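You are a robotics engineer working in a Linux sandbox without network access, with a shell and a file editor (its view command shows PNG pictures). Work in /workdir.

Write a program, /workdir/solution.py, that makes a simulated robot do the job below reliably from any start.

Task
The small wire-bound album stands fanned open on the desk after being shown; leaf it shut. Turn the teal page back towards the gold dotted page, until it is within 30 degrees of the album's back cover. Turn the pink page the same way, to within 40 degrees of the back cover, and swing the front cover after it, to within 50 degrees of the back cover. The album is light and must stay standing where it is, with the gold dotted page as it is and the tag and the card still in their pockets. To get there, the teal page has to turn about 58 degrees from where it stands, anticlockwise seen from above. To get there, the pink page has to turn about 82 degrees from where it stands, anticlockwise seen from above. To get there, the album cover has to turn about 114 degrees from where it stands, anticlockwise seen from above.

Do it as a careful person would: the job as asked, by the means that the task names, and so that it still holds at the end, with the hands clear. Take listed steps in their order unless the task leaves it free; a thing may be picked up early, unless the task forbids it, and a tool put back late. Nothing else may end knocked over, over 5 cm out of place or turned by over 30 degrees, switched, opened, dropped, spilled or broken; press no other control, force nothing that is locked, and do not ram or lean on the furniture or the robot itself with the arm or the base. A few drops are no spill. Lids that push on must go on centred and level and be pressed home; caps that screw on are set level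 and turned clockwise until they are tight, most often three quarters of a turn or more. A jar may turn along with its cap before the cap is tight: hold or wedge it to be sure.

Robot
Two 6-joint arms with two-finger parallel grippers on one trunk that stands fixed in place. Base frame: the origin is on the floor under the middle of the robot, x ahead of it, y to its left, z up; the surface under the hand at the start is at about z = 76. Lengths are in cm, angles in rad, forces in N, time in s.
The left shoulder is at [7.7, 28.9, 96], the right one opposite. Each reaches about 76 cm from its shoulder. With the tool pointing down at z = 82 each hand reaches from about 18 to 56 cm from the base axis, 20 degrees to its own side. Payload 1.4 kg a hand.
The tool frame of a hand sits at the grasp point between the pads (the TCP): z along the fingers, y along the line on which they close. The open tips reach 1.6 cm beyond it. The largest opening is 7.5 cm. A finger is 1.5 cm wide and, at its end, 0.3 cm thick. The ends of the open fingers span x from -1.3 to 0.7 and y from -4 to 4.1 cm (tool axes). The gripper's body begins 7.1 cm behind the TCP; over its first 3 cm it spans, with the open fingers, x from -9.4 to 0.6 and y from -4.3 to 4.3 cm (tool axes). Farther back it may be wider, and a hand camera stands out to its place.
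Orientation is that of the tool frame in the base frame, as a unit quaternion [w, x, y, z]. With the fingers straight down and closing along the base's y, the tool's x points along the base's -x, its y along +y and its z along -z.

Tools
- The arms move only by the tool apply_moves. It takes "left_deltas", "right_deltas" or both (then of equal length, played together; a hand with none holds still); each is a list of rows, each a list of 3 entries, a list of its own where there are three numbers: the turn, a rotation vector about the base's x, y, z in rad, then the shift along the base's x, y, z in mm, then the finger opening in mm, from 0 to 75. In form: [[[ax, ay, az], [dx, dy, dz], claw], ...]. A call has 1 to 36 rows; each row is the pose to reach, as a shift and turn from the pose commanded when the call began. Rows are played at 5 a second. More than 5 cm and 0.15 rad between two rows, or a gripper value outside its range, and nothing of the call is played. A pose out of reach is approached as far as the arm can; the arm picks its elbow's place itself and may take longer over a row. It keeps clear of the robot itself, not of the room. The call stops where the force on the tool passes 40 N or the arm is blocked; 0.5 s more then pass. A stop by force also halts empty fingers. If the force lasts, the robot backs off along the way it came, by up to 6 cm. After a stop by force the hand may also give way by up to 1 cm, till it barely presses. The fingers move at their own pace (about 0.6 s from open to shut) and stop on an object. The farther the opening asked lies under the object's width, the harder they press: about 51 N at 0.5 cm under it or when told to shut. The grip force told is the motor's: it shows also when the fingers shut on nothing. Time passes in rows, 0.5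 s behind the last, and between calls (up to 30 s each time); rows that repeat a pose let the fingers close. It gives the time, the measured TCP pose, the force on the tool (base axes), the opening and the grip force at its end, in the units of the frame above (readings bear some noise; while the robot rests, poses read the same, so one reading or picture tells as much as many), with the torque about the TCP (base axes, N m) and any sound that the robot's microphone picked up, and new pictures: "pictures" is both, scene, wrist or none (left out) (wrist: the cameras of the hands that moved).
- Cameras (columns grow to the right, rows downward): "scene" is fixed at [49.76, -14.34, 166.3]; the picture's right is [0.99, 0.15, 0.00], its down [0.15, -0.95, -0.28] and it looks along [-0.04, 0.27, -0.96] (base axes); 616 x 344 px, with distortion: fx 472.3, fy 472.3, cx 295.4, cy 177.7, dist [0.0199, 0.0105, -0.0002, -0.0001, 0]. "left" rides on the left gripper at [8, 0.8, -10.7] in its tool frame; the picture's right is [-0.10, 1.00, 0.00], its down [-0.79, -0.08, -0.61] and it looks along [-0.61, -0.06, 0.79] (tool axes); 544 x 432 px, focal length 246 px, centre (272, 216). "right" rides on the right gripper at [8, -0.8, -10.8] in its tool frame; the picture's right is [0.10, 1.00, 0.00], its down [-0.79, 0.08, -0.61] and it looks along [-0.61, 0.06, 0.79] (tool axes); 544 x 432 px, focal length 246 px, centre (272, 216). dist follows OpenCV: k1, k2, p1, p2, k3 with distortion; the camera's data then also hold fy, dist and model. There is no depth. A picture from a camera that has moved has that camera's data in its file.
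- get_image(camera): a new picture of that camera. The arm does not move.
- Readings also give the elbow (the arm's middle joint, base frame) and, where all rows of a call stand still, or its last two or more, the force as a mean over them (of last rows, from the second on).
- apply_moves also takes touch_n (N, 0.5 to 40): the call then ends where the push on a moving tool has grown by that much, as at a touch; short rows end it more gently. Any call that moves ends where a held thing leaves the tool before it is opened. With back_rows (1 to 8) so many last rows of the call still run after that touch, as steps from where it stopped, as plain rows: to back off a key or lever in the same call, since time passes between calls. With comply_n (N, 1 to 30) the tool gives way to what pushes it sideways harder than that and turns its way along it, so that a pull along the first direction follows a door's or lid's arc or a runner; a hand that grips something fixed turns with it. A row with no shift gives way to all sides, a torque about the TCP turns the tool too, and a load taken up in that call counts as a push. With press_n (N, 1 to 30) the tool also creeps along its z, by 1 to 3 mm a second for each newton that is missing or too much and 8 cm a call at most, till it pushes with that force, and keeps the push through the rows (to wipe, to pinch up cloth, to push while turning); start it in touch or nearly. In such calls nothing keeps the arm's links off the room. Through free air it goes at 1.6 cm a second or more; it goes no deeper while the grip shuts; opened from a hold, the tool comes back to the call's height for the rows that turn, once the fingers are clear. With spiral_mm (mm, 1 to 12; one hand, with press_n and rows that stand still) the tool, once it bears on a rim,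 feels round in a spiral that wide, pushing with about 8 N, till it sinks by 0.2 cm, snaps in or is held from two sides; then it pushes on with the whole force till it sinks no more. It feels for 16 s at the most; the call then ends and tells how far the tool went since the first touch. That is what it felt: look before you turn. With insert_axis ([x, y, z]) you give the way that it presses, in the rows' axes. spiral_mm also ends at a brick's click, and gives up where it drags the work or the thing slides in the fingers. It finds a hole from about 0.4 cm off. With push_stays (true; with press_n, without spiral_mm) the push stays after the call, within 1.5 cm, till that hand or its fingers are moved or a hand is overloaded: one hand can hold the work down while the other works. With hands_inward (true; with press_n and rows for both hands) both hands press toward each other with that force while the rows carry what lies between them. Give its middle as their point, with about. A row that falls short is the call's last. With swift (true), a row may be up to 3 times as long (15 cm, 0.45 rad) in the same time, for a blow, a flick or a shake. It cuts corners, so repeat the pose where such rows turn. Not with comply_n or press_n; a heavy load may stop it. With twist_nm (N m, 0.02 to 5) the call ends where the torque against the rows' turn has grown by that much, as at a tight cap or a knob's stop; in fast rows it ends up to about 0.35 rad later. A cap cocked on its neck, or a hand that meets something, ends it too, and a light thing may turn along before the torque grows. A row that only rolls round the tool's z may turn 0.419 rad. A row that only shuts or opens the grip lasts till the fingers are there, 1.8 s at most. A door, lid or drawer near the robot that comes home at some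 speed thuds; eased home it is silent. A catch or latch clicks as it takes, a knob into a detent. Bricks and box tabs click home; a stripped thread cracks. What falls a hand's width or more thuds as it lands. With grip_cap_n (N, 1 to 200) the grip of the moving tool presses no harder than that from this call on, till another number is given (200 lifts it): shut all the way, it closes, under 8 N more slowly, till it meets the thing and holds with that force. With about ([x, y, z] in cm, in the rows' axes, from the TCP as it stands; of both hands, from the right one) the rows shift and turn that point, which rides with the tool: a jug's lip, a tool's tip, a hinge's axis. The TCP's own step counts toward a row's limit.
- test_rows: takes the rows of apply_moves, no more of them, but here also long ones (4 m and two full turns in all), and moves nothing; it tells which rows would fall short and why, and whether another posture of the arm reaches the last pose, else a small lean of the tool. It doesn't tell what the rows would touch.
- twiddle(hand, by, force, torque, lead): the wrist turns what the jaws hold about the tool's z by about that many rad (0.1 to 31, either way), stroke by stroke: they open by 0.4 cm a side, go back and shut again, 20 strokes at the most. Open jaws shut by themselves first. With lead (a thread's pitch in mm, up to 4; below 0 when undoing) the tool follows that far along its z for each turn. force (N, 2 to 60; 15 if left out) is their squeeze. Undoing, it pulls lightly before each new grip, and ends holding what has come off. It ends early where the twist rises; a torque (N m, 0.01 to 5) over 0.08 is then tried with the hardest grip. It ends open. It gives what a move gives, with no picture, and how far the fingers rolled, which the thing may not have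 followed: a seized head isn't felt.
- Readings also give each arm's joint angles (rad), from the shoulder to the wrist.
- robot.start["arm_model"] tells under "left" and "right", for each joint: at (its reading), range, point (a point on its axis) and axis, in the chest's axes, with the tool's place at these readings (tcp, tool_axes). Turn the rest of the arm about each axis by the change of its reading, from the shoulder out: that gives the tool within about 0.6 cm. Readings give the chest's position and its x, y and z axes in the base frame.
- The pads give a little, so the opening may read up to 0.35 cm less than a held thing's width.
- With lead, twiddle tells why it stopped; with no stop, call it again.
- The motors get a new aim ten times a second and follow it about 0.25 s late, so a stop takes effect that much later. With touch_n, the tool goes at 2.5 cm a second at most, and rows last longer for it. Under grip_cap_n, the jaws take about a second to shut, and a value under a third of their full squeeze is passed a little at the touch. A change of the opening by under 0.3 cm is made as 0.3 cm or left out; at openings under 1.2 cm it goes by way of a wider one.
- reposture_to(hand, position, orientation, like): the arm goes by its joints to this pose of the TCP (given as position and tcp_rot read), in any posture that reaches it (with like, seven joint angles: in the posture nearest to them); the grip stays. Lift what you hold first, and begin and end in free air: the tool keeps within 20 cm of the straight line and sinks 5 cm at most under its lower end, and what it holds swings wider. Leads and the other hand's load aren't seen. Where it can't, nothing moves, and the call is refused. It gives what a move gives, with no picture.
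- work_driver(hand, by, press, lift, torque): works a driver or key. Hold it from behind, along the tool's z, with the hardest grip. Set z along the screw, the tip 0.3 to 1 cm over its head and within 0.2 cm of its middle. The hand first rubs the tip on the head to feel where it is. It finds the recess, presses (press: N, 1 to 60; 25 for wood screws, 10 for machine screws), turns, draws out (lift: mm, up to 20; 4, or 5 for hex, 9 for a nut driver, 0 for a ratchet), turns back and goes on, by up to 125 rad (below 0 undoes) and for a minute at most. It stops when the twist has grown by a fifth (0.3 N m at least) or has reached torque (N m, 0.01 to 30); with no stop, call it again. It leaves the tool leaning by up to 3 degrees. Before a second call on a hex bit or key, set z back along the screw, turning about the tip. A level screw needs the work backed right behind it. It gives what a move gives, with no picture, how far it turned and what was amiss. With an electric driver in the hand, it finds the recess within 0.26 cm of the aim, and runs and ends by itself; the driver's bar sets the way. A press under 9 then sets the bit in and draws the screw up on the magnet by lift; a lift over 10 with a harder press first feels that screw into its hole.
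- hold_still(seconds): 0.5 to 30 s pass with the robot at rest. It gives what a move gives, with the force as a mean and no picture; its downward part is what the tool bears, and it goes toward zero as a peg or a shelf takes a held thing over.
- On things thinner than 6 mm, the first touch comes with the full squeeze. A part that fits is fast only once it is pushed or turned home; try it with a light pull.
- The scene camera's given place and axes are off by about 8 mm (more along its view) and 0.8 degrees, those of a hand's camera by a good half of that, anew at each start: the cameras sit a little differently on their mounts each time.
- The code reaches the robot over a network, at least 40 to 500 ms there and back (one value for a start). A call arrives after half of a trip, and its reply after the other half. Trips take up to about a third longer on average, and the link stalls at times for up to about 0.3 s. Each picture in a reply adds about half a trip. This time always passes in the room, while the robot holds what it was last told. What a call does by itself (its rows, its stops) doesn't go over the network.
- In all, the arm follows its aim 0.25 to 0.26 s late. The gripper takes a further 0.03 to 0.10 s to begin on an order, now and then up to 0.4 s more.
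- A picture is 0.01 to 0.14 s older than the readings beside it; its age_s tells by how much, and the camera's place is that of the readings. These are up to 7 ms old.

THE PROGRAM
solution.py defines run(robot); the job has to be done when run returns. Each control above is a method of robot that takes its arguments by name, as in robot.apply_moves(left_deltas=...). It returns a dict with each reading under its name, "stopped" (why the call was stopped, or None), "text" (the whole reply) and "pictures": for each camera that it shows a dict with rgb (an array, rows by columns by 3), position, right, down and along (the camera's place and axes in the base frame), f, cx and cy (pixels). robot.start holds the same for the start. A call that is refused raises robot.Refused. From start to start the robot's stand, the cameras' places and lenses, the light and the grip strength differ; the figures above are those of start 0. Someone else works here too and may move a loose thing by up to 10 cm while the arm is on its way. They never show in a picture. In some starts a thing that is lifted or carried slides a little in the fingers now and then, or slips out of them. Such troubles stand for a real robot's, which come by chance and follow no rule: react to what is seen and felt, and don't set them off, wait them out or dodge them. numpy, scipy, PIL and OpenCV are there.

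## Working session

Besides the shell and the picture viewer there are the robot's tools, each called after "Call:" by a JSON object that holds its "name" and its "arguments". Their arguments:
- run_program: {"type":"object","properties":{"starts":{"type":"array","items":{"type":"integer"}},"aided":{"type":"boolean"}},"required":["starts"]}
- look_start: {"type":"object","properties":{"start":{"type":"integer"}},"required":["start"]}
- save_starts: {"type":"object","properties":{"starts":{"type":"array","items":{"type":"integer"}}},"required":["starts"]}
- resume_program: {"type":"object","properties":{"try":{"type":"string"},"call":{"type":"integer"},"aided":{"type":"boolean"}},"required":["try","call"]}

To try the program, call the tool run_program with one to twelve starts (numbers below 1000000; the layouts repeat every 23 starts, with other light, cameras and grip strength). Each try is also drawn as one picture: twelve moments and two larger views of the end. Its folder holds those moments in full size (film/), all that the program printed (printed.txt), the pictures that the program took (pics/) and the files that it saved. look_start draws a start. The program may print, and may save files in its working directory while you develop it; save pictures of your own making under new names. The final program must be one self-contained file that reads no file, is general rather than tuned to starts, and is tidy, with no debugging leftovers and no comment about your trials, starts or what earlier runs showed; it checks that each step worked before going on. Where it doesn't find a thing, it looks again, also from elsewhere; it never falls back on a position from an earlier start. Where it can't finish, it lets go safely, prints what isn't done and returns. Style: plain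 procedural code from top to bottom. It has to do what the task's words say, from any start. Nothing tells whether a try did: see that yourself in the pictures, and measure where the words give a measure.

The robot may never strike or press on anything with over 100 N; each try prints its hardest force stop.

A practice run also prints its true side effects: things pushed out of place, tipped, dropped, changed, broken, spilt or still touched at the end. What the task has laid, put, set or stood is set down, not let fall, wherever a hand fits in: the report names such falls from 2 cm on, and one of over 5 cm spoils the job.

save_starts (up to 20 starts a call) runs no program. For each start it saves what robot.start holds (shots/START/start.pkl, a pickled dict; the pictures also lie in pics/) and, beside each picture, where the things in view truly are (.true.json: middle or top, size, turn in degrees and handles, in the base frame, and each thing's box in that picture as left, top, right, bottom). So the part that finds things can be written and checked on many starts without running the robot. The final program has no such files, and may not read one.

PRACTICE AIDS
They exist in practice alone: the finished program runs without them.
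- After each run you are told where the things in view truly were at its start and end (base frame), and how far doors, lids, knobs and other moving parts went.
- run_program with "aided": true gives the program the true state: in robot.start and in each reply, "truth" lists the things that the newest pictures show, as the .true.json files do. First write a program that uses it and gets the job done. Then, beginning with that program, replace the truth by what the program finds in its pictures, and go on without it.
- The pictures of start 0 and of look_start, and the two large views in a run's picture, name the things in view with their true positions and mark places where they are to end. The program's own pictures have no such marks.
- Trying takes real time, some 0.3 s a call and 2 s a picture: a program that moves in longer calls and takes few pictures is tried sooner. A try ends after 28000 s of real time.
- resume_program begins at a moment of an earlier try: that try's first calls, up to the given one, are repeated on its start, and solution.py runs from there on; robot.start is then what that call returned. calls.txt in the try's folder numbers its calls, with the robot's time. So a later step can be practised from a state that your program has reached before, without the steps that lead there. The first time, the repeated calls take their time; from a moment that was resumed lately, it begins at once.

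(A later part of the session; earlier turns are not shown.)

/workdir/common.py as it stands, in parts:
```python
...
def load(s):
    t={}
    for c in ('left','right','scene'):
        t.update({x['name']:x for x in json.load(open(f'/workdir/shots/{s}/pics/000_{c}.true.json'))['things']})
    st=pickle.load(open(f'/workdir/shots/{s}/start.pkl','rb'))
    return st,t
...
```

Call:
{"name": "run_program", "arguments": {"starts": [101,202,303,404,505,606,707,808,909,1010,1111,1212]}}

```text
start 101: the program ran to its end; ended at 132 s after 82 calls; force stops 0; side effects: none; picture: runs/013_start101/film.png
truly, at the start (base frame, cm): teal page middle [54.4, -7.2, 82.3], turned to 70.0 degrees (shut 0.0, open 182.0); pink page middle [53.7, -2.0, 82.0], turned to 100.0 degrees (shut 0.0, open 186.0); album cover middle [55.2, 4.8, 82.2], turned to 139.3 degrees (shut 0.0, open 194.0); journal card middle [51.7, -8.7, 84.8], turned -150.0 degrees; dotted tag middle [56.6, -1.8, 84.0], turned -180.0 degrees; blank chipboard tag middle [48.8, -54.0, 76.4], turned -87.0 degrees; gold dotted page middle [64.5, -11.6, 82.6], turned to 3.2 degrees (shut 0.0, open 178.0); scrapbook album middle [64.5, -11.2, 82.2], turned -90.0 degrees; scrapbook layout middle [75.5, -23.5, 91.3], turned -90.0 degrees; lamp button middle [62.6, 24.3, 78.9], slid to -0.0 (shut 0.0, open 0.4); metal table lamp middle [65.0, 28.4, 108.1], turned -90.0 degrees; lid middle [69.6, -49.0, 85.6], turned -112.0 degrees
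truly, at the end (base frame, cm): teal page middle [62.2, -12.3, 82.3], turned to 15.7 degrees (shut 0.0, open 182.0); pink page middle [60.5, -11.3, 82.0], turned to 24.3 degrees (shut 0.0, open 186.0); album cover middle [58.5, -11.8, 82.2], turned to 31.7 degrees (shut 0.0, open 194.0); blank chipboard tag middle [48.8, -54.0, 76.4], turned -87.0 degrees; metal table lamp middle [65.0, 28.4, 108.1], turned -90.0 degrees; blank chipboard tag middle [49.2, -63.5, 76.4], turned -92.0 degrees; craft mat middle [53.0, -63.5, 76.1], turned -90.0 degrees; lid middle [69.6, -49.0, 85.6], turned -112.0 degrees; lamp button middle [62.6, 24.3, 78.9], slid to -0.0 (shut 0.0, open 0.4); metal table lamp cord middle [54.9, 69.4, 76.9]; lid middle [69.0, -58.2, 85.6], turned -59.0 degrees; blank chipboard tag middle [49.6, -73.0, 76.4], turned -85.0 degrees; journal card middle [61.8, -15.1, 84.8], turned -94.0 degrees; white paint bottle middle [69.6, -49.0, 81.0], turned -112.0 degrees; lid middle [71.2, -53.6, 85.6], turned -80.0 degrees
truly, parts that move: teal page turns from 0 (shut) to 182 (open) degrees: 70 at the start, 15.2 to 70 on the way, 15.7 at the end; pink page turns from 0 (shut) to 186 (open) degrees: 100 at the start, 24.1 to 101.7 on the way, 24.3 at the end; album cover turns from 0 (shut) to 194 (open) degrees: 139.3 at the start, 31.7 to 141.3 on the way, 31.7 at the end; gold dotted page turns from 0 (shut) to 178 (open) degrees: 3.2 at the start, 2.9 to 3.4 on the way, 2.9 at the end; lamp button slides from 0 (shut) to 4 (open) mm: -0 at the start, -0 to -0 on the way, -0 at the end; clips drawer slides from 0 (shut) to 240 (open) mm: -0 at the start, -0 to -0 on the way, -0 at the end; purple drawer slides from 0 (shut) to 240 (open) mm: 0 at the start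, 0 to 0 on the way, 0 at the end; white drawer slides from 0 (shut) to 240 (open) mm: 0 at the start, 0 to 0 on the way, 0 at the end
teal page: last seen 16 degrees from the back cover
pink page: last seen 25 degrees from the back cover
front cover: last seen 32 degrees from the back cover
The album is shut.

start 202: the program ran to its end; ended at 141 s after 82 calls; force stops 0; side effects: none; picture: runs/013_start202/film.png
truly, at the start (base frame, cm): teal page middle [54.4, -2.2, 82.3], turned to 70.0 degrees (shut 0.0, open 182.0); pink page middle [53.7, 3.0, 82.0], turned to 100.0 degrees (shut 0.0, open 186.0); album cover middle [55.2, 9.8, 82.2], turned to 139.3 degrees (shut 0.0, open 194.0); journal card middle [51.7, -3.7, 84.8], turned -150.0 degrees; blank chipboard tag middle [48.8, -49.0, 76.4], turned -87.0 degrees; metal table lamp middle [65.0, 33.4, 108.1], turned -90.0 degrees; dotted tag middle [56.6, 3.2, 84.0], turned -180.0 degrees; gold dotted page middle [64.5, -6.6, 82.6], turned to 3.2 degrees (shut 0.0, open 178.0); scrapbook album middle [64.5, -6.2, 82.2], turned -90.0 degrees; blank chipboard tag middle [49.2, -58.5, 76.4], turned -92.0 degrees; lid middle [69.6, -44.0, 85.6], turned -112.0 degrees; scrapbook layout middle [75.5, -18.5, 91.3], turned -90.0 degrees
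truly, at the end (base frame, cm): teal page middle [62.3, -7.3, 82.3], turned to 14.8 degrees (shut 0.0, open 182.0); pink page middle [60.5, -6.3, 82.0], turned to 23.9 degrees (shut 0.0, open 186.0); album cover middle [58.2, -6.6, 82.2], turned to 33.8 degrees (shut 0.0, open 194.0); blank chipboard tag middle [48.8, -49.0, 76.4], turned -87.0 degrees; blank chipboard tag middle [49.2, -58.5, 76.4], turned -92.0 degrees; metal table lamp middle [65.0, 33.4, 108.1], turned -90.0 degrees; craft mat middle [53.0, -58.5, 76.1], turned -90.0 degrees; blank chipboard tag middle [49.6, -68.0, 76.4], turned -85.0 degrees; lid middle [69.6, -44.0, 85.6], turned -112.0 degrees; lid middle [69.0, -53.2, 85.6], turned -59.0 degrees; lid middle [71.2, -48.6, 85.6], turned -80.0 degrees; white paint bottle middle [69.6, -44.0, 81.0], turned -112.0 degrees; pink paint bottle middle [69.0, -53.2, 81.0], turned -59.0 degrees; lamp shade middle [65.0, 33.4, 128.9], turned to 0.0 degrees (shut 0.0, open 360.0); teal paint bottle middle [71.2, -48.6, 81.0], turned -80.0 degrees
truly, parts that move: teal page turns from 0 (shut) to 182 (open) degrees: 70 at the start, 14 to 70 on the way, 14.8 at the end; pink page turns from 0 (shut) to 186 (open) degrees: 100 at the start, 23.5 to 101.5 on the way, 23.9 at the end; album cover turns from 0 (shut) to 194 (open) degrees: 139.3 at the start, 33.8 to 141.3 on the way, 33.8 at the end; gold dotted page turns from 0 (shut) to 178 (open) degrees: 3.2 at the start, 2.7 to 3.2 on the way, 2.7 at the end; lamp shade turns from 0 (shut) to 360 (open) degrees: 0 at the start, 0 to 0 on the way, 0 at the end; tickets drawer slides from 0 (shut) to 240 (open) mm: 0 at the start, 0 to 0 on the way, 0 at the end; twine drawer slides from 0 (shut)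 to 240 (open) mm: 0 at the start, 0 to 0 on the way, 0 at the end; clips drawer slides from 0 (shut) to 240 (open) mm: -0 at the start, -0 to -0 on the way, -0 at the end
teal page: last seen 15 degrees from the back cover
pink page: last seen 24 degrees from the back cover
front cover: last seen 34 degrees from the back cover
The album is shut.

start 303: the program ran to its end; ended at 131 s after 82 calls; force stops 0; side effects: none; picture: runs/013_start303/film.png
truly, at the start (base frame, cm): teal page middle [54.4, -7.2, 82.3], turned to 70.0 degrees (shut 0.0, open 182.0); pink page middle [53.7, -2.0, 82.0], turned to 100.0 degrees (shut 0.0, open 186.0); album cover middle [55.2, 4.8, 82.2], turned to 139.3 degrees (shut 0.0, open 194.0); journal card middle [51.7, -8.7, 84.8], turned -150.0 degrees; dotted tag middle [56.6, -1.8, 84.0], turned -180.0 degrees; gold dotted page middle [64.5, -11.6, 82.6], turned to 3.2 degrees (shut 0.0, open 178.0); scrapbook album middle [64.5, -11.2, 82.2], turned -90.0 degrees; blank chipboard tag middle [48.8, -54.0, 76.4], turned -87.0 degrees
truly, at the end (base frame, cm): teal page middle [62.2, -12.2, 82.3], turned to 15.6 degrees (shut 0.0, open 182.0); pink page middle [60.8, -11.3, 82.0], turned to 22.6 degrees (shut 0.0, open 186.0); album cover middle [58.4, -11.7, 82.2], turned to 32.7 degrees (shut 0.0, open 194.0); blank chipboard tag middle [48.8, -54.0, 76.4], turned -87.0 degrees; metal table lamp middle [65.0, 28.4, 108.1], turned -90.0 degrees; blank chipboard tag middle [49.2, -63.5, 76.4], turned -92.0 degrees; craft mat middle [53.0, -63.5, 76.1], turned -90.0 degrees; lamp button middle [62.6, 24.3, 78.9], slid to -0.0 (shut 0.0, open 0.4); lid middle [69.6, -49.0, 85.6], turned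 -112.0 degrees; metal table lamp cord middle [54.9, 69.4, 76.9]; blank chipboard tag middle [49.6, -73.0, 76.4], turned -85.0 degrees; white paint bottle middle [69.6, -49.0, 81.0], turned -112.0 degrees; journal card middle [61.9, -15.1, 84.8], turned -95.0 degrees; lid middle [71.2, -53.6, 85.6], turned -80.0 degrees
truly, parts that move: teal page turns from 0 (shut) to 182 (open) degrees: 70 at the start, 14.8 to 70 on the way, 15.6 at the end; pink page turns from 0 (shut) to 186 (open) degrees: 100 at the start, 22.3 to 101.7 on the way, 22.6 at the end; album cover turns from 0 (shut) to 194 (open) degrees: 139.3 at the start, 32.7 to 141.1 on the way, 32.7 at the end; gold dotted page turns from 0 (shut) to 178 (open) degrees: 3.2 at the start, 2.6 to 3.3 on the way, 2.6 at the end; lamp button slides from 0 (shut) to 4 (open) mm: -0 at the start, -0 to -0 on the way, -0 at the end; twine drawer slides from 0 (shut) to 240 (open) mm: 0 at the start, 0 to 0 on the way, 0 at the end; tickets drawer slides from 0 (shut) to 240 (open) mm: 0 at the start, 0 to 0 on the way, 0 at the end; clips drawer slides from 0 (shut) to 240 (open) mm: -0 at the start, -0 to -0 on the way, -0 at the end
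teal page: last seen 16 degrees from the back cover
pink page: last seen 24 degrees from the back cover
front cover: last seen 34 degrees from the back cover
The album is shut.

start 404: the program ran to its end; ended at 160 s after 97 calls; force stops 0; side effects: none; picture: runs/013_start404/film.png
truly, at the start (base frame, cm): teal page middle [54.4, -7.2, 82.3], turned to 70.0 degrees (shut 0.0, open 182.0); pink page middle [53.7, -2.0, 82.0], turned to 100.0 degrees (shut 0.0, open 186.0); album cover middle [55.2, 4.8, 82.2], turned to 139.3 degrees (shut 0.0, open 194.0); journal card middle [51.7, -8.7, 84.8], turned -150.0 degrees; dotted tag middle [56.6, -1.8, 84.0], turned -180.0 degrees; gold dotted page middle [64.5, -11.6, 82.6], turned to 3.2 degrees (shut 0.0, open 178.0); scrapbook album middle [64.5, -11.2, 82.2], turned -90.0 degrees; blank chipboard tag middle [48.8, -54.0, 76.4], turned -87.0 degrees; metal table lamp middle [65.0, 28.4, 108.1], turned -90.0 degrees
truly, at the end (base frame, cm): teal page middle [62.9, -12.4, 82.3], turned to 14.8 degrees (shut 0.0, open 182.0); pink page middle [61.4, -11.4, 82.0], turned to 22.9 degrees (shut 0.0, open 186.0); album cover middle [59.1, -11.7, 82.2], turned to 32.4 degrees (shut 0.0, open 194.0); blank chipboard tag middle [48.8, -54.0, 76.4], turned -87.0 degrees; metal table lamp middle [65.0, 28.4, 108.1], turned -90.0 degrees; blank chipboard tag middle [49.2, -63.5, 76.4], turned -92.0 degrees; craft mat middle [53.0, -63.5, 76.1], turned -90.0 degrees; lamp button middle [62.6, 24.3, 78.9], slid to -0.0 (shut 0.0, open 0.4); lid middle [69.6, -49.0, 85.6], turned -112.0 degrees; blank chipboard tag middle [49.6, -73.0, 76.4], turned -85.0 degrees; metal table lamp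 cord middle [54.9, 69.4, 76.9]; white paint bottle middle [69.6, -49.0, 81.0], turned -112.0 degrees; lid middle [71.2, -53.6, 85.6], turned -80.0 degrees; journal card middle [62.5, -15.3, 84.8], turned -96.0 degrees
truly, parts that move: teal page turns from 0 (shut) to 182 (open) degrees: 70 at the start, 13.2 to 70 on the way, 14.8 at the end; pink page turns from 0 (shut) to 186 (open) degrees: 100 at the start, 22.1 to 102.2 on the way, 22.9 at the end; album cover turns from 0 (shut) to 194 (open) degrees: 139.3 at the start, 32.4 to 140.5 on the way, 32.4 at the end; gold dotted page turns from 0 (shut) to 178 (open) degrees: 3.2 at the start, 3.2 to 3.9 on the way, 3.9 at the end; lamp button slides from 0 (shut) to 4 (open) mm: -0 at the start, -0 to -0 on the way, -0 at the end; purple drawer slides from 0 (shut) to 240 (open) mm: 0 at the start, 0 to 0 on the way, 0 at the end; white drawer slides from 0 (shut) to 240 (open) mm: 0 at the start, 0 to 0 on the way, 0 at the end; tickets drawer slides from 0 (shut) to 240 (open) mm: 0 at the start, 0 to 0 on the way, 0 at the end
teal page: last seen 15 degrees from the back cover
pink page: last seen 23 degrees from the back cover
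front cover: last seen 32 degrees from the back cover
The album is shut.

start 505: the program ran to its end; ended at 130 s after 82 calls; force stops 0; side effects: none; picture: runs/013_start505/film.png
truly, at the start (base frame, cm): teal page middle [54.4, -2.2, 82.3], turned to 70.0 degrees (shut 0.0, open 182.0); pink page middle [53.7, 3.0, 82.0], turned to 100.0 degrees (shut 0.0, open 186.0); album cover middle [55.2, 9.8, 82.2], turned to 139.3 degrees (shut 0.0, open 194.0); journal card middle [51.7, -3.7, 84.8], turned -150.0 degrees; dotted tag middle [56.6, 3.2, 84.0], turned -180.0 degrees; metal table lamp middle [65.0, 33.4, 108.1], turned -90.0 degrees; gold dotted page middle [64.5, -6.6, 82.6], turned to 3.2 degrees (shut 0.0, open 178.0); lamp button middle [62.6, 29.3, 78.9], slid to -0.0 (shut 0.0, open 0.4); scrapbook album middle [64.5, -6.2, 82.2], turned -90.0 degrees; blank chipboard tag middle [48.8, -49.0, 76.4], turned -87.0 degrees
truly, at the end (base frame, cm): teal page middle [62.3, -7.2, 82.3], turned to 15.7 degrees (shut 0.0, open 182.0); pink page middle [60.2, -6.1, 82.0], turned to 26.8 degrees (shut 0.0, open 186.0); album cover middle [58.0, -6.4, 82.2], turned to 35.8 degrees (shut 0.0, open 194.0); blank chipboard tag middle [48.8, -49.0, 76.4], turned -87.0 degrees; blank chipboard tag middle [49.2, -58.5, 76.4], turned -92.0 degrees; metal table lamp middle [65.0, 33.4, 108.1], turned -90.0 degrees; craft mat middle [53.0, -58.5, 76.1], turned -90.0 degrees; blank chipboard tag middle [49.6, -68.0, 76.4], turned -85.0 degrees; lamp button middle [62.6, 29.3, 78.9], slid to -0.0 (shut 0.0, open 0.4); lid middle [69.6, -44.0, 85.6], turned -112.0 degrees; lid middle [69.0, -53.2, 85.6], turned -59.0 degrees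; lid middle [71.2, -48.6, 85.6], turned -80.0 degrees; white paint bottle middle [69.6, -44.0, 81.0], turned -112.0 degrees; pink paint bottle middle [69.0, -53.2, 81.0], turned -59.0 degrees; lamp shade middle [65.0, 33.4, 128.9], turned to 0.0 degrees (shut 0.0, open 360.0); teal paint bottle middle [71.2, -48.6, 81.0], turned -80.0 degrees
truly, parts that move: teal page turns from 0 (shut) to 182 (open) degrees: 70 at the start, 15.2 to 70 on the way, 15.7 at the end; pink page turns from 0 (shut) to 186 (open) degrees: 100 at the start, 26.6 to 101.6 on the way, 26.8 at the end; album cover turns from 0 (shut) to 194 (open) degrees: 139.3 at the start, 35.8 to 141.5 on the way, 35.8 at the end; gold dotted page turns from 0 (shut) to 178 (open) degrees: 3.2 at the start, 3.2 to 3.8 on the way, 3.4 at the end; lamp button slides from 0 (shut) to 4 (open) mm: -0 at the start, -0 to -0 on the way, -0 at the end; lamp shade turns from 0 (shut) to 360 (open) degrees: 0 at the start, 0 to 0 on the way, 0 at the end; tickets drawer slides from 0 (shut) to 240 (open) mm: 0 at the start, 0 to 0 on the way, 0 at the end; twine drawer slides from 0 (shut) to 240 (open) mm: 0 at the start, 0 to 0 on the way, 0 at the end
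teal page: last seen 16 degrees from the back cover
pink page: last seen 27 degrees from the back cover
front cover: last seen 36 degrees from the back cover
The album is shut.

start 606: the program ran to its end; ended at 127 s after 82 calls; force stops 0; side effects: none; picture: runs/013_start606/film.png
truly, at the start (base frame, cm): teal page middle [54.4, -2.2, 82.3], turned to 70.0 degrees (shut 0.0, open 182.0); pink page middle [53.7, 3.0, 82.0], turned to 100.0 degrees (shut 0.0, open 186.0); album cover middle [55.2, 9.9, 82.2], turned to 139.3 degrees (shut 0.0, open 194.0); journal card middle [51.7, -3.7, 84.8], turned -150.0 degrees; dotted tag middle [56.6, 3.2, 84.0], turned -180.0 degrees; gold dotted page middle [64.5, -6.6, 82.6], turned to 3.2 degrees (shut 0.0, open 178.0); scrapbook album middle [64.5, -6.2, 82.2], turned -90.0 degrees
truly, at the end (base frame, cm): teal page middle [62.1, -7.2, 82.3], turned to 16.0 degrees (shut 0.0, open 182.0); pink page middle [60.7, -6.3, 82.0], turned to 22.9 degrees (shut 0.0, open 186.0); album cover middle [58.6, -6.7, 82.2], turned to 31.3 degrees (shut 0.0, open 194.0); blank chipboard tag middle [48.8, -49.0, 76.4], turned -87.0 degrees; blank chipboard tag middle [49.2, -58.5, 76.4], turned -92.0 degrees; metal table lamp middle [65.0, 33.4, 108.1], turned -90.0 degrees; craft mat middle [53.0, -58.5, 76.1], turned -90.0 degrees; lamp button middle [62.6, 29.3, 78.9], slid to -0.0 (shut 0.0, open 0.4); blank chipboard tag middle [49.6, -68.0, 76.4], turned -85.0 degrees; lid middle [69.6, -44.0, 85.6], turned -112.0 degrees; lid middle [69.0, -53.2, 85.6], turned -59.0 degrees; lid middle [71.2, -48.6, 85.6], turned -80.0 degrees; white paint bottle middle [69.6, -44.0, 81.0], turned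 -112.0 degrees; pink paint bottle middle [69.0, -53.2, 81.0], turned -59.0 degrees; lamp shade middle [65.0, 33.4, 128.9], turned to 0.0 degrees (shut 0.0, open 360.0)
truly, parts that move: teal page turns from 0 (shut) to 182 (open) degrees: 70 at the start, 15.3 to 70 on the way, 16 at the end; pink page turns from 0 (shut) to 186 (open) degrees: 100 at the start, 22.6 to 101.4 on the way, 22.9 at the end; album cover turns from 0 (shut) to 194 (open) degrees: 139.3 at the start, 31.3 to 140.9 on the way, 31.3 at the end; gold dotted page turns from 0 (shut) to 178 (open) degrees: 3.2 at the start, 2.5 to 3.2 on the way, 2.5 at the end; lamp button slides from 0 (shut) to 4 (open) mm: -0 at the start, -0 to -0 on the way, -0 at the end; lamp shade turns from 0 (shut) to 360 (open) degrees: 0 at the start, 0 to 0 on the way, 0 at the end; twine drawer slides from 0 (shut) to 240 (open) mm: 0 at the start, 0 to 0 on the way, 0 at the end; tickets drawer slides from 0 (shut) to 240 (open) mm: 0 at the start, 0 to 0 on the way, 0 at the end
teal page: last seen 17 degrees from the back cover
pink page: last seen 24 degrees from the back cover
front cover: last seen 32 degrees from the back cover
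The album is shut.

start 707: the program ran to its end; ended at 123 s after 82 calls; force stops 0; side effects: none; picture: runs/013_start707/film.png
truly, at the start (base frame, cm): teal page middle [54.4, -7.2, 82.3], turned to 70.0 degrees (shut 0.0, open 182.0); pink page middle [53.7, -2.0, 82.0], turned to 100.0 degrees (shut 0.0, open 186.0); album cover middle [55.2, 4.8, 82.2], turned to 139.3 degrees (shut 0.0, open 194.0); journal card middle [51.7, -8.7, 84.8], turned -150.0 degrees; dotted tag middle [56.6, -1.8, 84.0], turned -180.0 degrees; gold dotted page middle [64.5, -11.6, 82.6], turned to 3.2 degrees (shut 0.0, open 178.0); scrapbook album middle [64.5, -11.2, 82.2], turned -90.0 degrees; blank chipboard tag middle [48.8, -54.0, 76.4], turned -87.0 degrees; lamp button middle [62.6, 24.3, 78.9], slid to -0.0 (shut 0.0, open 0.4); metal table lamp middle [65.0, 28.4, 108.1], turned -90.0 degrees
truly, at the end (base frame, cm): teal page middle [62.3, -12.3, 82.3], turned to 15.3 degrees (shut 0.0, open 182.0); pink page middle [60.6, -11.3, 82.0], turned to 23.8 degrees (shut 0.0, open 186.0); album cover middle [58.5, -11.8, 82.2], turned to 32.4 degrees (shut 0.0, open 194.0); blank chipboard tag middle [48.8, -54.0, 76.4], turned -87.0 degrees; metal table lamp middle [65.0, 28.4, 108.1], turned -90.0 degrees; blank chipboard tag middle [49.2, -63.5, 76.4], turned -92.0 degrees; craft mat middle [53.0, -63.5, 76.1], turned -90.0 degrees; lamp button middle [62.6, 24.3, 78.9], slid to -0.0 (shut 0.0, open 0.4); lid middle [69.6, -49.0, 85.6], turned -112.0 degrees; metal table lamp cord middle [54.9, 69.4, 76.9]; blank chipboard tag middle [49.6, -73.0, 76.4], turned -85.0 degrees; lid middle [69.0, -58.2, 85.6], turned -59.0 degrees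; white paint bottle middle [69.6, -49.0, 81.0], turned -112.0 degrees; journal card middle [61.9, -15.2, 84.8], turned -94.0 degrees; lid middle [71.2, -53.6, 85.6], turned -80.0 degrees; pink paint bottle middle [69.0, -58.2, 81.0], turned -59.0 degrees
truly, parts that move: teal page turns from 0 (shut) to 182 (open) degrees: 70 at the start, 15 to 70 on the way, 15.3 at the end; pink page turns from 0 (shut) to 186 (open) degrees: 100 at the start, 23.6 to 101.8 on the way, 23.8 at the end; album cover turns from 0 (shut) to 194 (open) degrees: 139.3 at the start, 32.4 to 141.2 on the way, 32.4 at the end; gold dotted page turns from 0 (shut) to 178 (open) degrees: 3.2 at the start, 3 to 3.4 on the way, 3 at the end; lamp button slides from 0 (shut) to 4 (open) mm: -0 at the start, -0 to -0 on the way, -0 at the end; tickets drawer slides from 0 (shut) to 240 (open) mm: 0 at the start, 0 to 0 on the way, 0 at the end; twine drawer slides from 0 (shut) to 240 (open) mm: 0 at the start, 0 to 0 on the way, 0 at the end; white drawer slides from 0 (shut) to 240 (open) mm: 0 at the start, 0 to 0 on the way, 0 at the end
teal page: last seen 15 degrees from the back cover
pink page: last seen 24 degrees from the back cover
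front cover: last seen 32 degrees from the back cover
The album is shut.

start 808: the program ran to its end; ended at 135 s after 82 calls; force stops 0; side effects: none; picture: runs/013_start808/film.png
truly, at the start (base frame, cm): teal page middle [59.4, 2.8, 82.3], turned to 70.0 degrees (shut 0.0, open 182.0); pink page middle [58.7, 8.0, 82.0], turned to 100.0 degrees (shut 0.0, open 186.0); album cover middle [60.2, 14.8, 82.2], turned to 139.3 degrees (shut 0.0, open 194.0); journal card middle [56.7, 1.3, 84.8], turned -150.0 degrees; dotted tag middle [61.6, 8.2, 84.0], turned -180.0 degrees; scrapbook album middle [69.5, -1.2, 82.2], turned -90.0 degrees; gold dotted page middle [69.5, -1.6, 82.6], turned to 3.2 degrees (shut 0.0, open 178.0); blank chipboard tag middle [53.8, -44.0, 76.4], turned -87.0 degrees
truly, at the end (base frame, cm): teal page middle [66.9, -2.1, 82.3], turned to 17.1 degrees (shut 0.0, open 182.0); pink page middle [65.4, -1.1, 82.0], turned to 24.7 degrees (shut 0.0, open 186.0); album cover middle [63.2, -1.5, 82.2], turned to 33.5 degrees (shut 0.0, open 194.0); blank chipboard tag middle [53.8, -44.0, 76.4], turned -87.0 degrees; blank chipboard tag middle [54.2, -53.5, 76.4], turned -92.0 degrees; craft mat middle [58.0, -53.5, 76.1], turned -90.0 degrees; metal table lamp middle [70.0, 38.4, 108.1], turned -90.0 degrees; blank chipboard tag middle [54.6, -63.0, 76.4], turned -85.0 degrees; lamp button middle [67.6, 34.3, 78.9], slid to -0.0 (shut 0.0, open 0.4)
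truly, parts that move: teal page turns from 0 (shut) to 182 (open) degrees: 70 at the start, 16.9 to 70 on the way, 17.1 at the end; pink page turns from 0 (shut) to 186 (open) degrees: 100 at the start, 24.7 to 101.1 on the way, 24.7 at the end; album cover turns from 0 (shut) to 194 (open) degrees: 139.3 at the start, 33.5 to 140.6 on the way, 33.5 at the end; gold dotted page turns from 0 (shut) to 178 (open) degrees: 3.2 at the start, 2.8 to 3.3 on the way, 2.8 at the end; lamp button slides from 0 (shut) to 4 (open) mm: -0 at the start, -0 to -0 on the way, -0 at the end; clips drawer slides from 0 (shut) to 240 (open) mm: -0 at the start, -0 to -0 on the way, -0 at the end; white drawer slides from 0 (shut) to 240 (open) mm: 0 at the start, 0 to 0 on the way, 0 at the end; purple drawer slides from 0 (shut) to 240 (open) mm: 0 at the start, 0 to 0 on the way, 0 at the end
teal page: last seen 17 degrees from the back cover
pink page: last seen 25 degrees from the back cover
front cover: last seen 33 degrees from the back cover
The album is shut.

start 909: the program ran to its end; ended at 132 s after 82 calls; force stops 0; side effects: none; picture: runs/013_start909/film.png
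truly, at the start (base frame, cm): teal page middle [54.4, -2.2, 82.3], turned to 70.0 degrees (shut 0.0, open 182.0); pink page middle [53.7, 3.0, 82.0], turned to 100.0 degrees (shut 0.0, open 186.0); album cover middle [55.2, 9.9, 82.2], turned to 139.3 degrees (shut 0.0, open 194.0); journal card middle [51.7, -3.7, 84.8], turned -150.0 degrees; dotted tag middle [56.6, 3.2, 84.0], turned -180.0 degrees; gold dotted page middle [64.5, -6.6, 82.6], turned to 3.2 degrees (shut 0.0, open 178.0); scrapbook album middle [64.5, -6.2, 82.2], turned -90.0 degrees; blank chipboard tag middle [48.8, -49.0, 76.4], turned -87.0 degrees; metal table lamp middle [65.0, 33.4, 108.1], turned -90.0 degrees; lamp button middle [62.6, 29.3, 78.9], slid to -0.0 (shut 0.0, open 0.4); scrapbook layout middle [75.5, -18.5, 91.3], turned -90.0 degrees; lid middle [69.6, -44.0, 85.6], turned -112.0 degrees
truly, at the end (base frame, cm): teal page middle [62.9, -7.4, 82.3], turned to 14.1 degrees (shut 0.0, open 182.0); pink page middle [60.9, -6.3, 82.0], turned to 24.7 degrees (shut 0.0, open 186.0); album cover middle [58.5, -6.4, 82.2], turned to 35.2 degrees (shut 0.0, open 194.0); blank chipboard tag middle [48.8, -49.0, 76.4], turned -87.0 degrees; metal table lamp middle [65.0, 33.4, 108.1], turned -90.0 degrees; blank chipboard tag middle [49.2, -58.5, 76.4], turned -92.0 degrees; craft mat middle [53.0, -58.5, 76.1], turned -90.0 degrees; lamp button middle [62.6, 29.3, 78.9], slid to -0.0 (shut 0.0, open 0.4); blank chipboard tag middle [49.6, -68.0, 76.4], turned -85.0 degrees; lid middle [69.6, -44.0, 85.6], turned -112.0 degrees; lid middle [69.0, -53.2, 85.6], turned -59.0 degrees; lid middle [71.2, -48.6, 85.6], turned -80.0 degrees; white paint bottle middle [69.6, -44.0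, 81.0], turned -112.0 degrees; pink paint bottle middle [69.0, -53.2, 81.0], turned -59.0 degrees; lamp shade middle [65.0, 33.4, 128.9], turned to 0.0 degrees (shut 0.0, open 360.0); teal paint bottle middle [71.2, -48.6, 81.0], turned -80.0 degrees
truly, parts that move: teal page turns from 0 (shut) to 182 (open) degrees: 70 at the start, 13.5 to 70 on the way, 14.1 at the end; pink page turns from 0 (shut) to 186 (open) degrees: 100 at the start, 24.1 to 101.5 on the way, 24.7 at the end; album cover turns from 0 (shut) to 194 (open) degrees: 139.3 at the start, 35.2 to 140.8 on the way, 35.2 at the end; gold dotted page turns from 0 (shut) to 178 (open) degrees: 3.2 at the start, 3.2 to 3.9 on the way, 3.9 at the end; lamp button slides from 0 (shut) to 4 (open) mm: -0 at the start, -0 to -0 on the way, -0 at the end; white drawer slides from 0 (shut) to 240 (open) mm: 0 at the start, 0 to 0 on the way, 0 at the end; clips drawer slides from 0 (shut) to 240 (open) mm: -0 at the start, -0 to -0 on the way, -0 at the end; purple drawer slides from 0 (shut) to 240 (open) mm: 0 at the start, 0 to 0 on the way, 0 at the end
teal page: last seen 14 degrees from the back cover
pink page: last seen 26 degrees from the back cover
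front cover: last seen 36 degrees from the back cover
The album is shut.

start 1010: the program ran to its end; ended at 128 s after 82 calls; force stops 0; side effects: none; picture: runs/013_start1010/film.png
truly, at the start (base frame, cm): teal page middle [54.4, -2.2, 82.3], turned to 70.0 degrees (shut 0.0, open 182.0); pink page middle [53.7, 3.0, 82.0], turned to 100.0 degrees (shut 0.0, open 186.0); album cover middle [55.2, 9.9, 82.2], turned to 139.3 degrees (shut 0.0, open 194.0); journal card middle [51.7, -3.7, 84.8], turned -150.0 degrees; dotted tag middle [56.6, 3.2, 84.0], turned -180.0 degrees; gold dotted page middle [64.5, -6.6, 82.6], turned to 3.2 degrees (shut 0.0, open 178.0); scrapbook album middle [64.5, -6.2, 82.2], turned -90.0 degrees
truly, at the end (base frame, cm): teal page middle [62.1, -7.2, 82.3], turned to 16.3 degrees (shut 0.0, open 182.0); pink page middle [60.3, -6.2, 82.0], turned to 25.8 degrees (shut 0.0, open 186.0); album cover middle [58.2, -6.5, 82.2], turned to 34.3 degrees (shut 0.0, open 194.0); blank chipboard tag middle [48.8, -49.0, 76.4], turned -87.0 degrees; blank chipboard tag middle [49.2, -58.5, 76.4], turned -92.0 degrees; metal table lamp middle [65.0, 33.4, 108.1], turned -90.0 degrees; craft mat middle [53.0, -58.5, 76.1], turned -90.0 degrees; blank chipboard tag middle [49.6, -68.0, 76.4], turned -85.0 degrees; lid middle [69.6, -44.0, 85.6], turned -112.0 degrees; lid middle [69.0, -53.2, 85.6], turned -59.0 degrees; lid middle [71.2, -48.6, 85.6], turned -80.0 degrees; white paint bottle middle [69.6, -44.0, 81.0], turned -112.0 degrees; pink paint bottle middle [69.0, -53.2, 81.0], turned -59.0 degrees; teal paint bottle middle [71.2, -48.6, 81.0], turned -80.0 degrees
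truly, parts that move: teal page turns from 0 (shut) to 182 (open) degrees: 70 at the start, 15.6 to 70 on the way, 16.3 at the end; pink page turns from 0 (shut) to 186 (open) degrees: 100 at the start, 25.5 to 101.4 on the way, 25.8 at the end; album cover turns from 0 (shut) to 194 (open) degrees: 139.3 at the start, 34.3 to 141 on the way, 34.3 at the end; gold dotted page turns from 0 (shut) to 178 (open) degrees: 3.2 at the start, 3.2 to 3.5 on the way, 3.3 at the end; tickets drawer slides from 0 (shut) to 240 (open) mm: 0 at the start, 0 to 0 on the way, 0 at the end; twine drawer slides from 0 (shut) to 240 (open) mm: 0 at the start, 0 to 0 on the way, 0 at the end; clips drawer slides from 0 (shut) to 240 (open) mm: -0 at the start, -0 to -0 on the way, -0 at the end; white drawer slides from 0 (shut) to 240 (open) mm: 0 at the start, 0 to 0 on the way, 0 at the end
teal page: last seen 16 degrees from the back cover
pink page: last seen 26 degrees from the back cover
front cover: last seen 34 degrees from the back cover
The album is shut.

start 1111: the program ran to its end; ended at 151 s after 97 calls; force stops 0; side effects: none; picture: runs/013_start1111/film.png
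truly, at the start (base frame, cm): teal page middle [54.4, -7.2, 82.3], turned to 70.0 degrees (shut 0.0, open 182.0); pink page middle [53.7, -2.0, 82.0], turned to 100.0 degrees (shut 0.0, open 186.0); album cover middle [55.2, 4.8, 82.2], turned to 139.3 degrees (shut 0.0, open 194.0); journal card middle [51.7, -8.7, 84.8], turned -150.0 degrees; dotted tag middle [56.6, -1.8, 84.0], turned -180.0 degrees; gold dotted page middle [64.5, -11.6, 82.6], turned to 3.2 degrees (shut 0.0, open 178.0); scrapbook album middle [64.5, -11.2, 82.2], turned -90.0 degrees; blank chipboard tag middle [48.8, -54.0, 76.4], turned -87.0 degrees; scrapbook layout middle [75.5, -23.5, 91.3], turned -90.0 degrees; metal table lamp middle [65.0, 28.4, 108.1], turned -90.0 degrees; lid middle [69.6, -49.0, 85.6], turned -112.0 degrees; lamp button middle [62.6, 24.3, 78.9], slid to -0.0 (shut 0.0, open 0.4)
truly, at the end (base frame, cm): teal page middle [62.5, -12.4, 82.3], turned to 15.1 degrees (shut 0.0, open 182.0); pink page middle [60.8, -11.4, 82.0], turned to 23.8 degrees (shut 0.0, open 186.0); album cover middle [58.0, -11.4, 82.2], turned to 36.2 degrees (shut 0.0, open 194.0); blank chipboard tag middle [48.8, -54.0, 76.4], turned -87.0 degrees; metal table lamp middle [65.0, 28.4, 108.1], turned -90.0 degrees; blank chipboard tag middle [49.2, -63.5, 76.4], turned -92.0 degrees; craft mat middle [53.0, -63.5, 76.1], turned -90.0 degrees; lamp button middle [62.6, 24.3, 78.9], slid to -0.0 (shut 0.0, open 0.4); lid middle [69.6, -49.0, 85.6], turned -112.0 degrees; blank chipboard tag middle [49.6, -73.0, 76.4], turned -85.0 degrees; lid middle [69.0, -58.2, 85.6], turned -59.0 degrees; metal table lamp cord middle [54.9, 69.4, 76.9]; white paint bottle middle [69.6,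 -49.0, 81.0], turned -112.0 degrees; journal card middle [62.1, -15.2, 84.8], turned -95.0 degrees; lid middle [71.2, -53.6, 85.6], turned -80.0 degrees
truly, parts that move: teal page turns from 0 (shut) to 182 (open) degrees: 70 at the start, 14.6 to 70 on the way, 15.1 at the end; pink page turns from 0 (shut) to 186 (open) degrees: 100 at the start, 23.5 to 102.2 on the way, 23.8 at the end; album cover turns from 0 (shut) to 194 (open) degrees: 139.3 at the start, 36.2 to 140.8 on the way, 36.2 at the end; gold dotted page turns from 0 (shut) to 178 (open) degrees: 3.2 at the start, 3.2 to 4 on the way, 3.5 at the end; lamp button slides from 0 (shut) to 4 (open) mm: -0 at the start, -0 to -0 on the way, -0 at the end; white drawer slides from 0 (shut) to 240 (open) mm: 0 at the start, 0 to 0 on the way, 0 at the end; purple drawer slides from 0 (shut) to 240 (open) mm: 0 at the start, 0 to 0 on the way, 0 at the end; tickets drawer slides from 0 (shut) to 240 (open) mm: 0 at the start, 0 to 0 on the way, 0 at the end
teal page: last seen 16 degrees from the back cover
pink page: last seen 24 degrees from the back cover
front cover: last seen 36 degrees from the back cover
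The album is shut.

start 1212: the program ran to its end; ended at 127 s after 82 calls; force stops 0; side effects: none; picture: runs/013_start1212/film.png
truly, at the start (base frame, cm): teal page middle [54.4, -2.2, 82.3], turned to 70.0 degrees (shut 0.0, open 182.0); pink page middle [53.7, 3.0, 82.0], turned to 100.0 degrees (shut 0.0, open 186.0); album cover middle [55.2, 9.8, 82.2], turned to 139.3 degrees (shut 0.0, open 194.0); journal card middle [51.7, -3.7, 84.8], turned -150.0 degrees; dotted tag middle [56.6, 3.2, 84.0], turned -180.0 degrees; blank chipboard tag middle [48.8, -49.0, 76.4], turned -87.0 degrees; gold dotted page middle [64.5, -6.6, 82.6], turned to 3.2 degrees (shut 0.0, open 178.0); scrapbook album middle [64.5, -6.2, 82.2], turned -90.0 degrees; scrapbook layout middle [75.5, -18.5, 91.3], turned -90.0 degrees; lid middle [69.6, -44.0, 85.6], turned -112.0 degrees
truly, at the end (base frame, cm): teal page middle [62.2, -7.3, 82.3], turned to 16.2 degrees (shut 0.0, open 182.0); pink page middle [60.8, -6.4, 82.0], turned to 22.8 degrees (shut 0.0, open 186.0); album cover middle [58.5, -6.8, 82.2], turned to 32.1 degrees (shut 0.0, open 194.0); blank chipboard tag middle [48.8, -49.0, 76.4], turned -87.0 degrees; blank chipboard tag middle [49.2, -58.5, 76.4], turned -92.0 degrees; metal table lamp middle [65.0, 33.4, 108.1], turned -90.0 degrees; craft mat middle [53.0, -58.5, 76.1], turned -90.0 degrees; blank chipboard tag middle [49.6, -68.0, 76.4], turned -85.0 degrees; lamp button middle [62.6, 29.3, 78.9], slid to -0.0 (shut 0.0, open 0.4); lid middle [69.6, -44.0, 85.6], turned -112.0 degrees; lid middle [69.0, -53.2, 85.6], turned -59.0 degrees; lid middle [71.2, -48.6, 85.6], turned -80.0 degrees; white paint bottle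 middle [69.6, -44.0, 81.0], turned -112.0 degrees; pink paint bottle middle [69.0, -53.2, 81.0], turned -59.0 degrees; lamp shade middle [65.0, 33.4, 128.9], turned to 0.0 degrees (shut 0.0, open 360.0); teal paint bottle middle [71.2, -48.6, 81.0], turned -80.0 degrees
truly, parts that move: teal page turns from 0 (shut) to 182 (open) degrees: 70 at the start, 15.4 to 70 on the way, 16.2 at the end; pink page turns from 0 (shut) to 186 (open) degrees: 100 at the start, 22.6 to 101.9 on the way, 22.8 at the end; album cover turns from 0 (shut) to 194 (open) degrees: 139.3 at the start, 32.1 to 141.1 on the way, 32.1 at the end; gold dotted page turns from 0 (shut) to 178 (open) degrees: 3.2 at the start, 3.2 to 3.7 on the way, 3.6 at the end; lamp button slides from 0 (shut) to 4 (open) mm: -0 at the start, -0 to -0 on the way, -0 at the end; lamp shade turns from 0 (shut) to 360 (open) degrees: 0 at the start, 0 to 0 on the way, 0 at the end; purple drawer slides from 0 (shut) to 240 (open) mm: 0 at the start, 0 to 0 on the way, 0 at the end; tickets drawer slides from 0 (shut) to 240 (open) mm: 0 at the start, 0 to 0 on the way, 0 at the end
teal page: last seen 16 degrees from the back cover
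pink page: last seen 23 degrees from the back cover
front cover: last seen 32 degrees from the back cover
The album is shut.
```

```bash
cd /workdir && python3 - <<'EOF'
from common import *
for s in range(23):
    st,t=load(s); print(s, t['teal page']['pivot'][:2], end=' | ')
print()
# tag and card in the frame of their own page, over the aided runs
import glob,pickle
for d in sorted(glob.glob('runs/00[678]_start*'))+['runs/012_start5']:
    L,_=pickle.load(open(d+'/log.pkl','rb')); out={}
    for r in L:
        t={x['name']:x for x in r['truth']}
        for item,page in (('dotted tag','pink page'),('journal card','teal page')):
            if item in t and page in t:
                p=np.array(t[page]['pivot'][:2]); key='middle'
                m=np.array(t[page][key][:2])-p; m/=np.linalg.norm(m); v=np.array(t[item][key])
                out.setdefault(item,[]).append((t[page]['now'],round(float((v[:2]-p)@m),1),round(float(m[0]*(v[1]-p[1])-m[1]*(v[0]-p[0])),1),v[2]))
    print(d,{k:(v[0][:3],float(v[0][3]),v[-1][:3],float(v[-1][3])) for k,v in out.items()})
EOF
```

```text
0 [67.8, 8.0] | 1 [62.8, -2.0] | 2 [62.8, 3.0] | 3 [67.8, 8.0] | 4 [62.8, -2.0] | 5 [62.8, 3.0] | 6 [67.8, 8.0] | 7 [62.8, -2.0] | 8 [62.8, 3.0] | 9 [62.8, -2.0] | 10 [62.8, 3.0] | 11 [62.8, -2.0] | 12 [62.8, 3.0] | 13 [62.8, -2.0] | 14 [62.8, 3.0] | 15 [62.8, -2.0] | 16 [62.8, 3.0] | 17 [62.8, -2.0] | 18 [62.8, 3.0] | 19 [62.8, 3.0] | 20 [62.8, 3.0] | 21 [62.8, 3.0] | 22 [62.8, 3.0] | Traceback (most recent call last):
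  File "<stdin>", line 14, in <module>
KeyError: 'middle'
```

View /workdir/runs/013_start404/film.png

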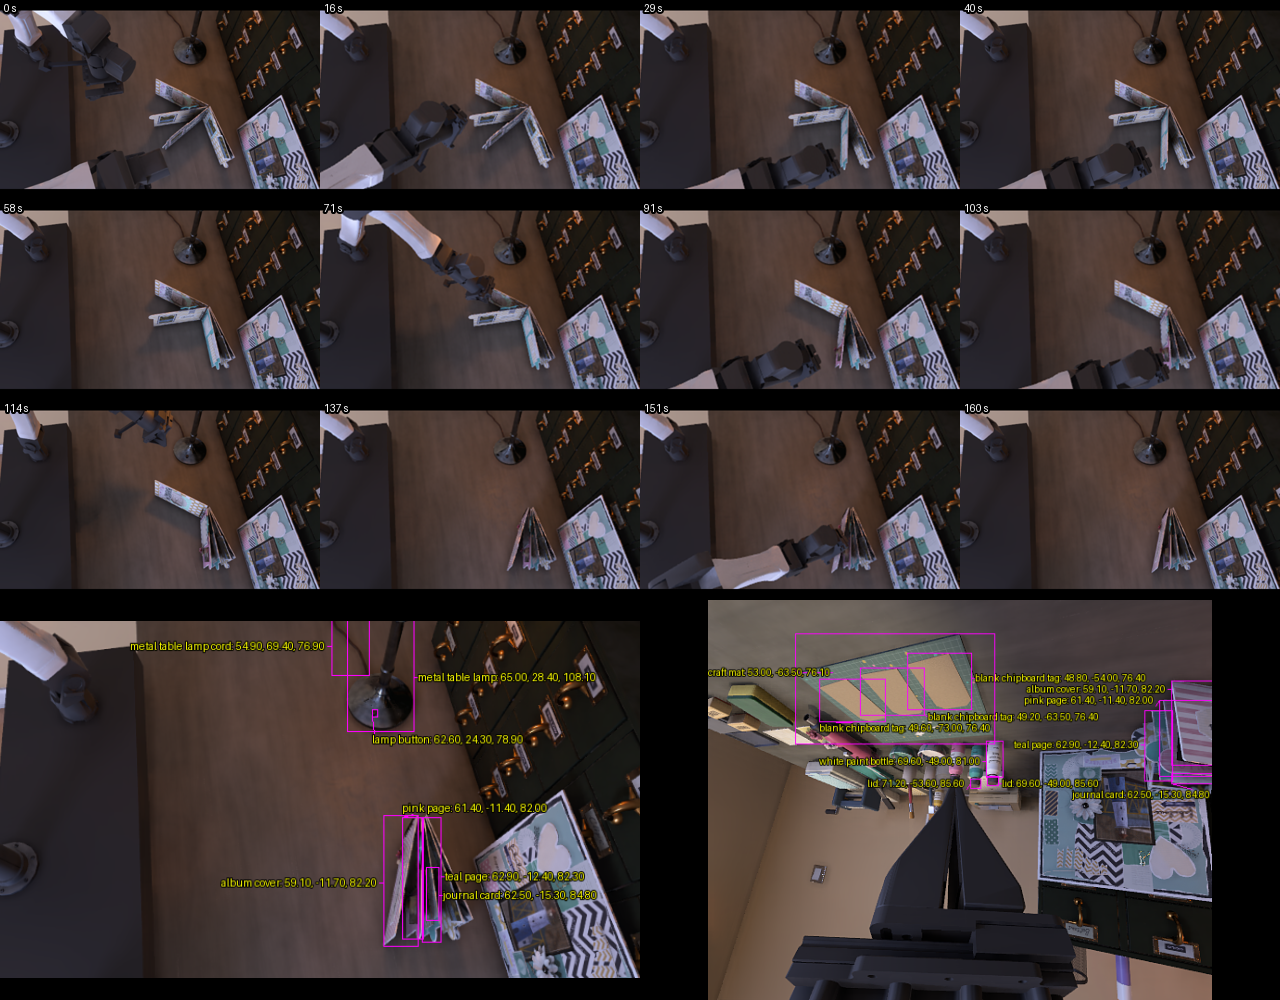

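```bash
cd /workdir && python3 - <<'EOF'
from common import *
st,t=load(1); print(t['dotted tag']); print(t['pink page'])
key=[k for k in t['dotted tag'] if isinstance(t['dotted tag'][k],list) and len(t['dotted tag'][k])==3][0]; print(key)
for d in sorted(glob.glob('runs/00[678]_start*'))+['runs/012_start5']:
    L,_=pickle.load(open(d+'/log.pkl','rb')); out={}
    for r in L:
        t={x['name']:x for x in r['truth']}
        for item,page in (('dotted tag','pink page'),('journal card','teal page')):
            if item in t and page in t:
                p=np.array(t[page]['pivot'][:2])
                m=np.array(t[page][key][:2])-p; m/=np.linalg.norm(m); v=np.array(t[item][key])
                out.setdefault(item,[]).append((t[page]['now'],round(float((v[:2]-p)@m),1),round(float(m[0]*(v[1]-p[1])-m[1]*(v[0]-p[0])),1),float(v[2])))
    print(d[5:],{k[-4:]:(v[0],v[-1]) for k,v in out.items()})
print([s for s in range(2000,2070) if s%23 in (0,3,6)])
EOF
```

```text
{'name': 'dotted tag', 'centre': [56.6, -1.8, 84.0], 'size': [7.0, 0.3, 12.9], 'yaw': -180.0, 'tilt': 0, 'foot_top_z': [77.6, 90.4], 'box': [377, 172, 418, 184]}
{'name': 'pink page', 'centre': [53.7, -2.0, 82.0], 'handles': [[43.9, -2.2, 86.5]], 'moves': 'turns', 'axis': [0.0, 0.0, -1.0], 'pivot': [62.8, -2.0, 82.2], 'now': 100.0, 'shut_open': [0.0, 186.0], 'box': [319, 164, 431, 196]}
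centre
006_start0 {' tag': ((100.0, 6.2, -0.2, 84.0), (16.4, 6.2, -0.3, 84.0)), 'card': ((70.0, 13.0, -0.1, 84.8), (15.1, 12.8, -0.3, 84.8))}
006_start14 {' tag': ((100.0, 6.2, -0.2, 84.0), (19.6, 6.2, -0.2, 84.0)), 'card': ((70.0, 13.0, -0.1, 84.8), (17.3, 12.8, -0.2, 84.8))}
006_start20 {' tag': ((100.0, 6.2, -0.2, 84.0), (26.7, 6.2, -0.2, 84.0)), 'card': ((70.0, 13.0, -0.1, 84.8), (19.9, 12.7, -0.3, 84.8))}
006_start25 {' tag': ((100.0, 6.2, -0.2, 84.0), (26.3, 6.2, -0.2, 84.0)), 'card': ((70.0, 13.0, -0.1, 84.8), (15.9, 12.7, -0.3, 84.8))}
006_start3 {' tag': ((100.0, 6.2, -0.2, 84.0), (16.8, 6.1, -0.2, 84.0)), 'card': ((70.0, 13.0, -0.1, 84.8), (15.5, 12.7, -0.2, 84.8))}
006_start33 {' tag': ((100.0, 6.2, -0.2, 84.0), (19.6, 6.2, -0.2, 84.0)), 'card': ((70.0, 13.0, -0.1, 84.8), (15.7, 12.7, -0.3, 84.8))}
006_start39 {' tag': ((100.0, 6.2, -0.2, 84.0), (24.4, 6.2, -0.1, 84.0)), 'card': ((70.0, 13.0, -0.1, 84.8), (21.7, 12.8, -0.1, 84.8))}
006_start8 {' tag': ((100.0, 6.2, -0.2, 84.0), (21.5, 6.2, -0.3, 84.0)), 'card': ((70.0, 13.0, -0.1, 84.8), (18.5, 12.7, -0.1, 84.8))}
007_start18 {' tag': ((100.0, 6.2, -0.2, 84.0), (22.0, 6.1, -0.3, 84.0)), 'card': ((70.0, 13.0, -0.1, 84.8), (14.0, 12.6, -0.3, 84.8))}
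008_start5 {'card': ((70.0, 13.0, -0.1, 84.8), (70.0, 13.0, -0.1, 84.8))}
008_start6 {}
008_start7 {'card': ((70.0, 13.0, -0.1, 84.8), (15.9, 12.8, -0.3, 84.8))}
012_start5 {' tag': ((100.0, 6.2, -0.2, 84.0), (15.5, 6.1, -0.2, 84.0)), 'card': ((70.0, 13.0, -0.1, 84.8), (14.2, 12.8, -0.3, 84.8))}
[2001, 2004, 2007, 2024, 2027, 2030, 2047, 2050, 2053]
```

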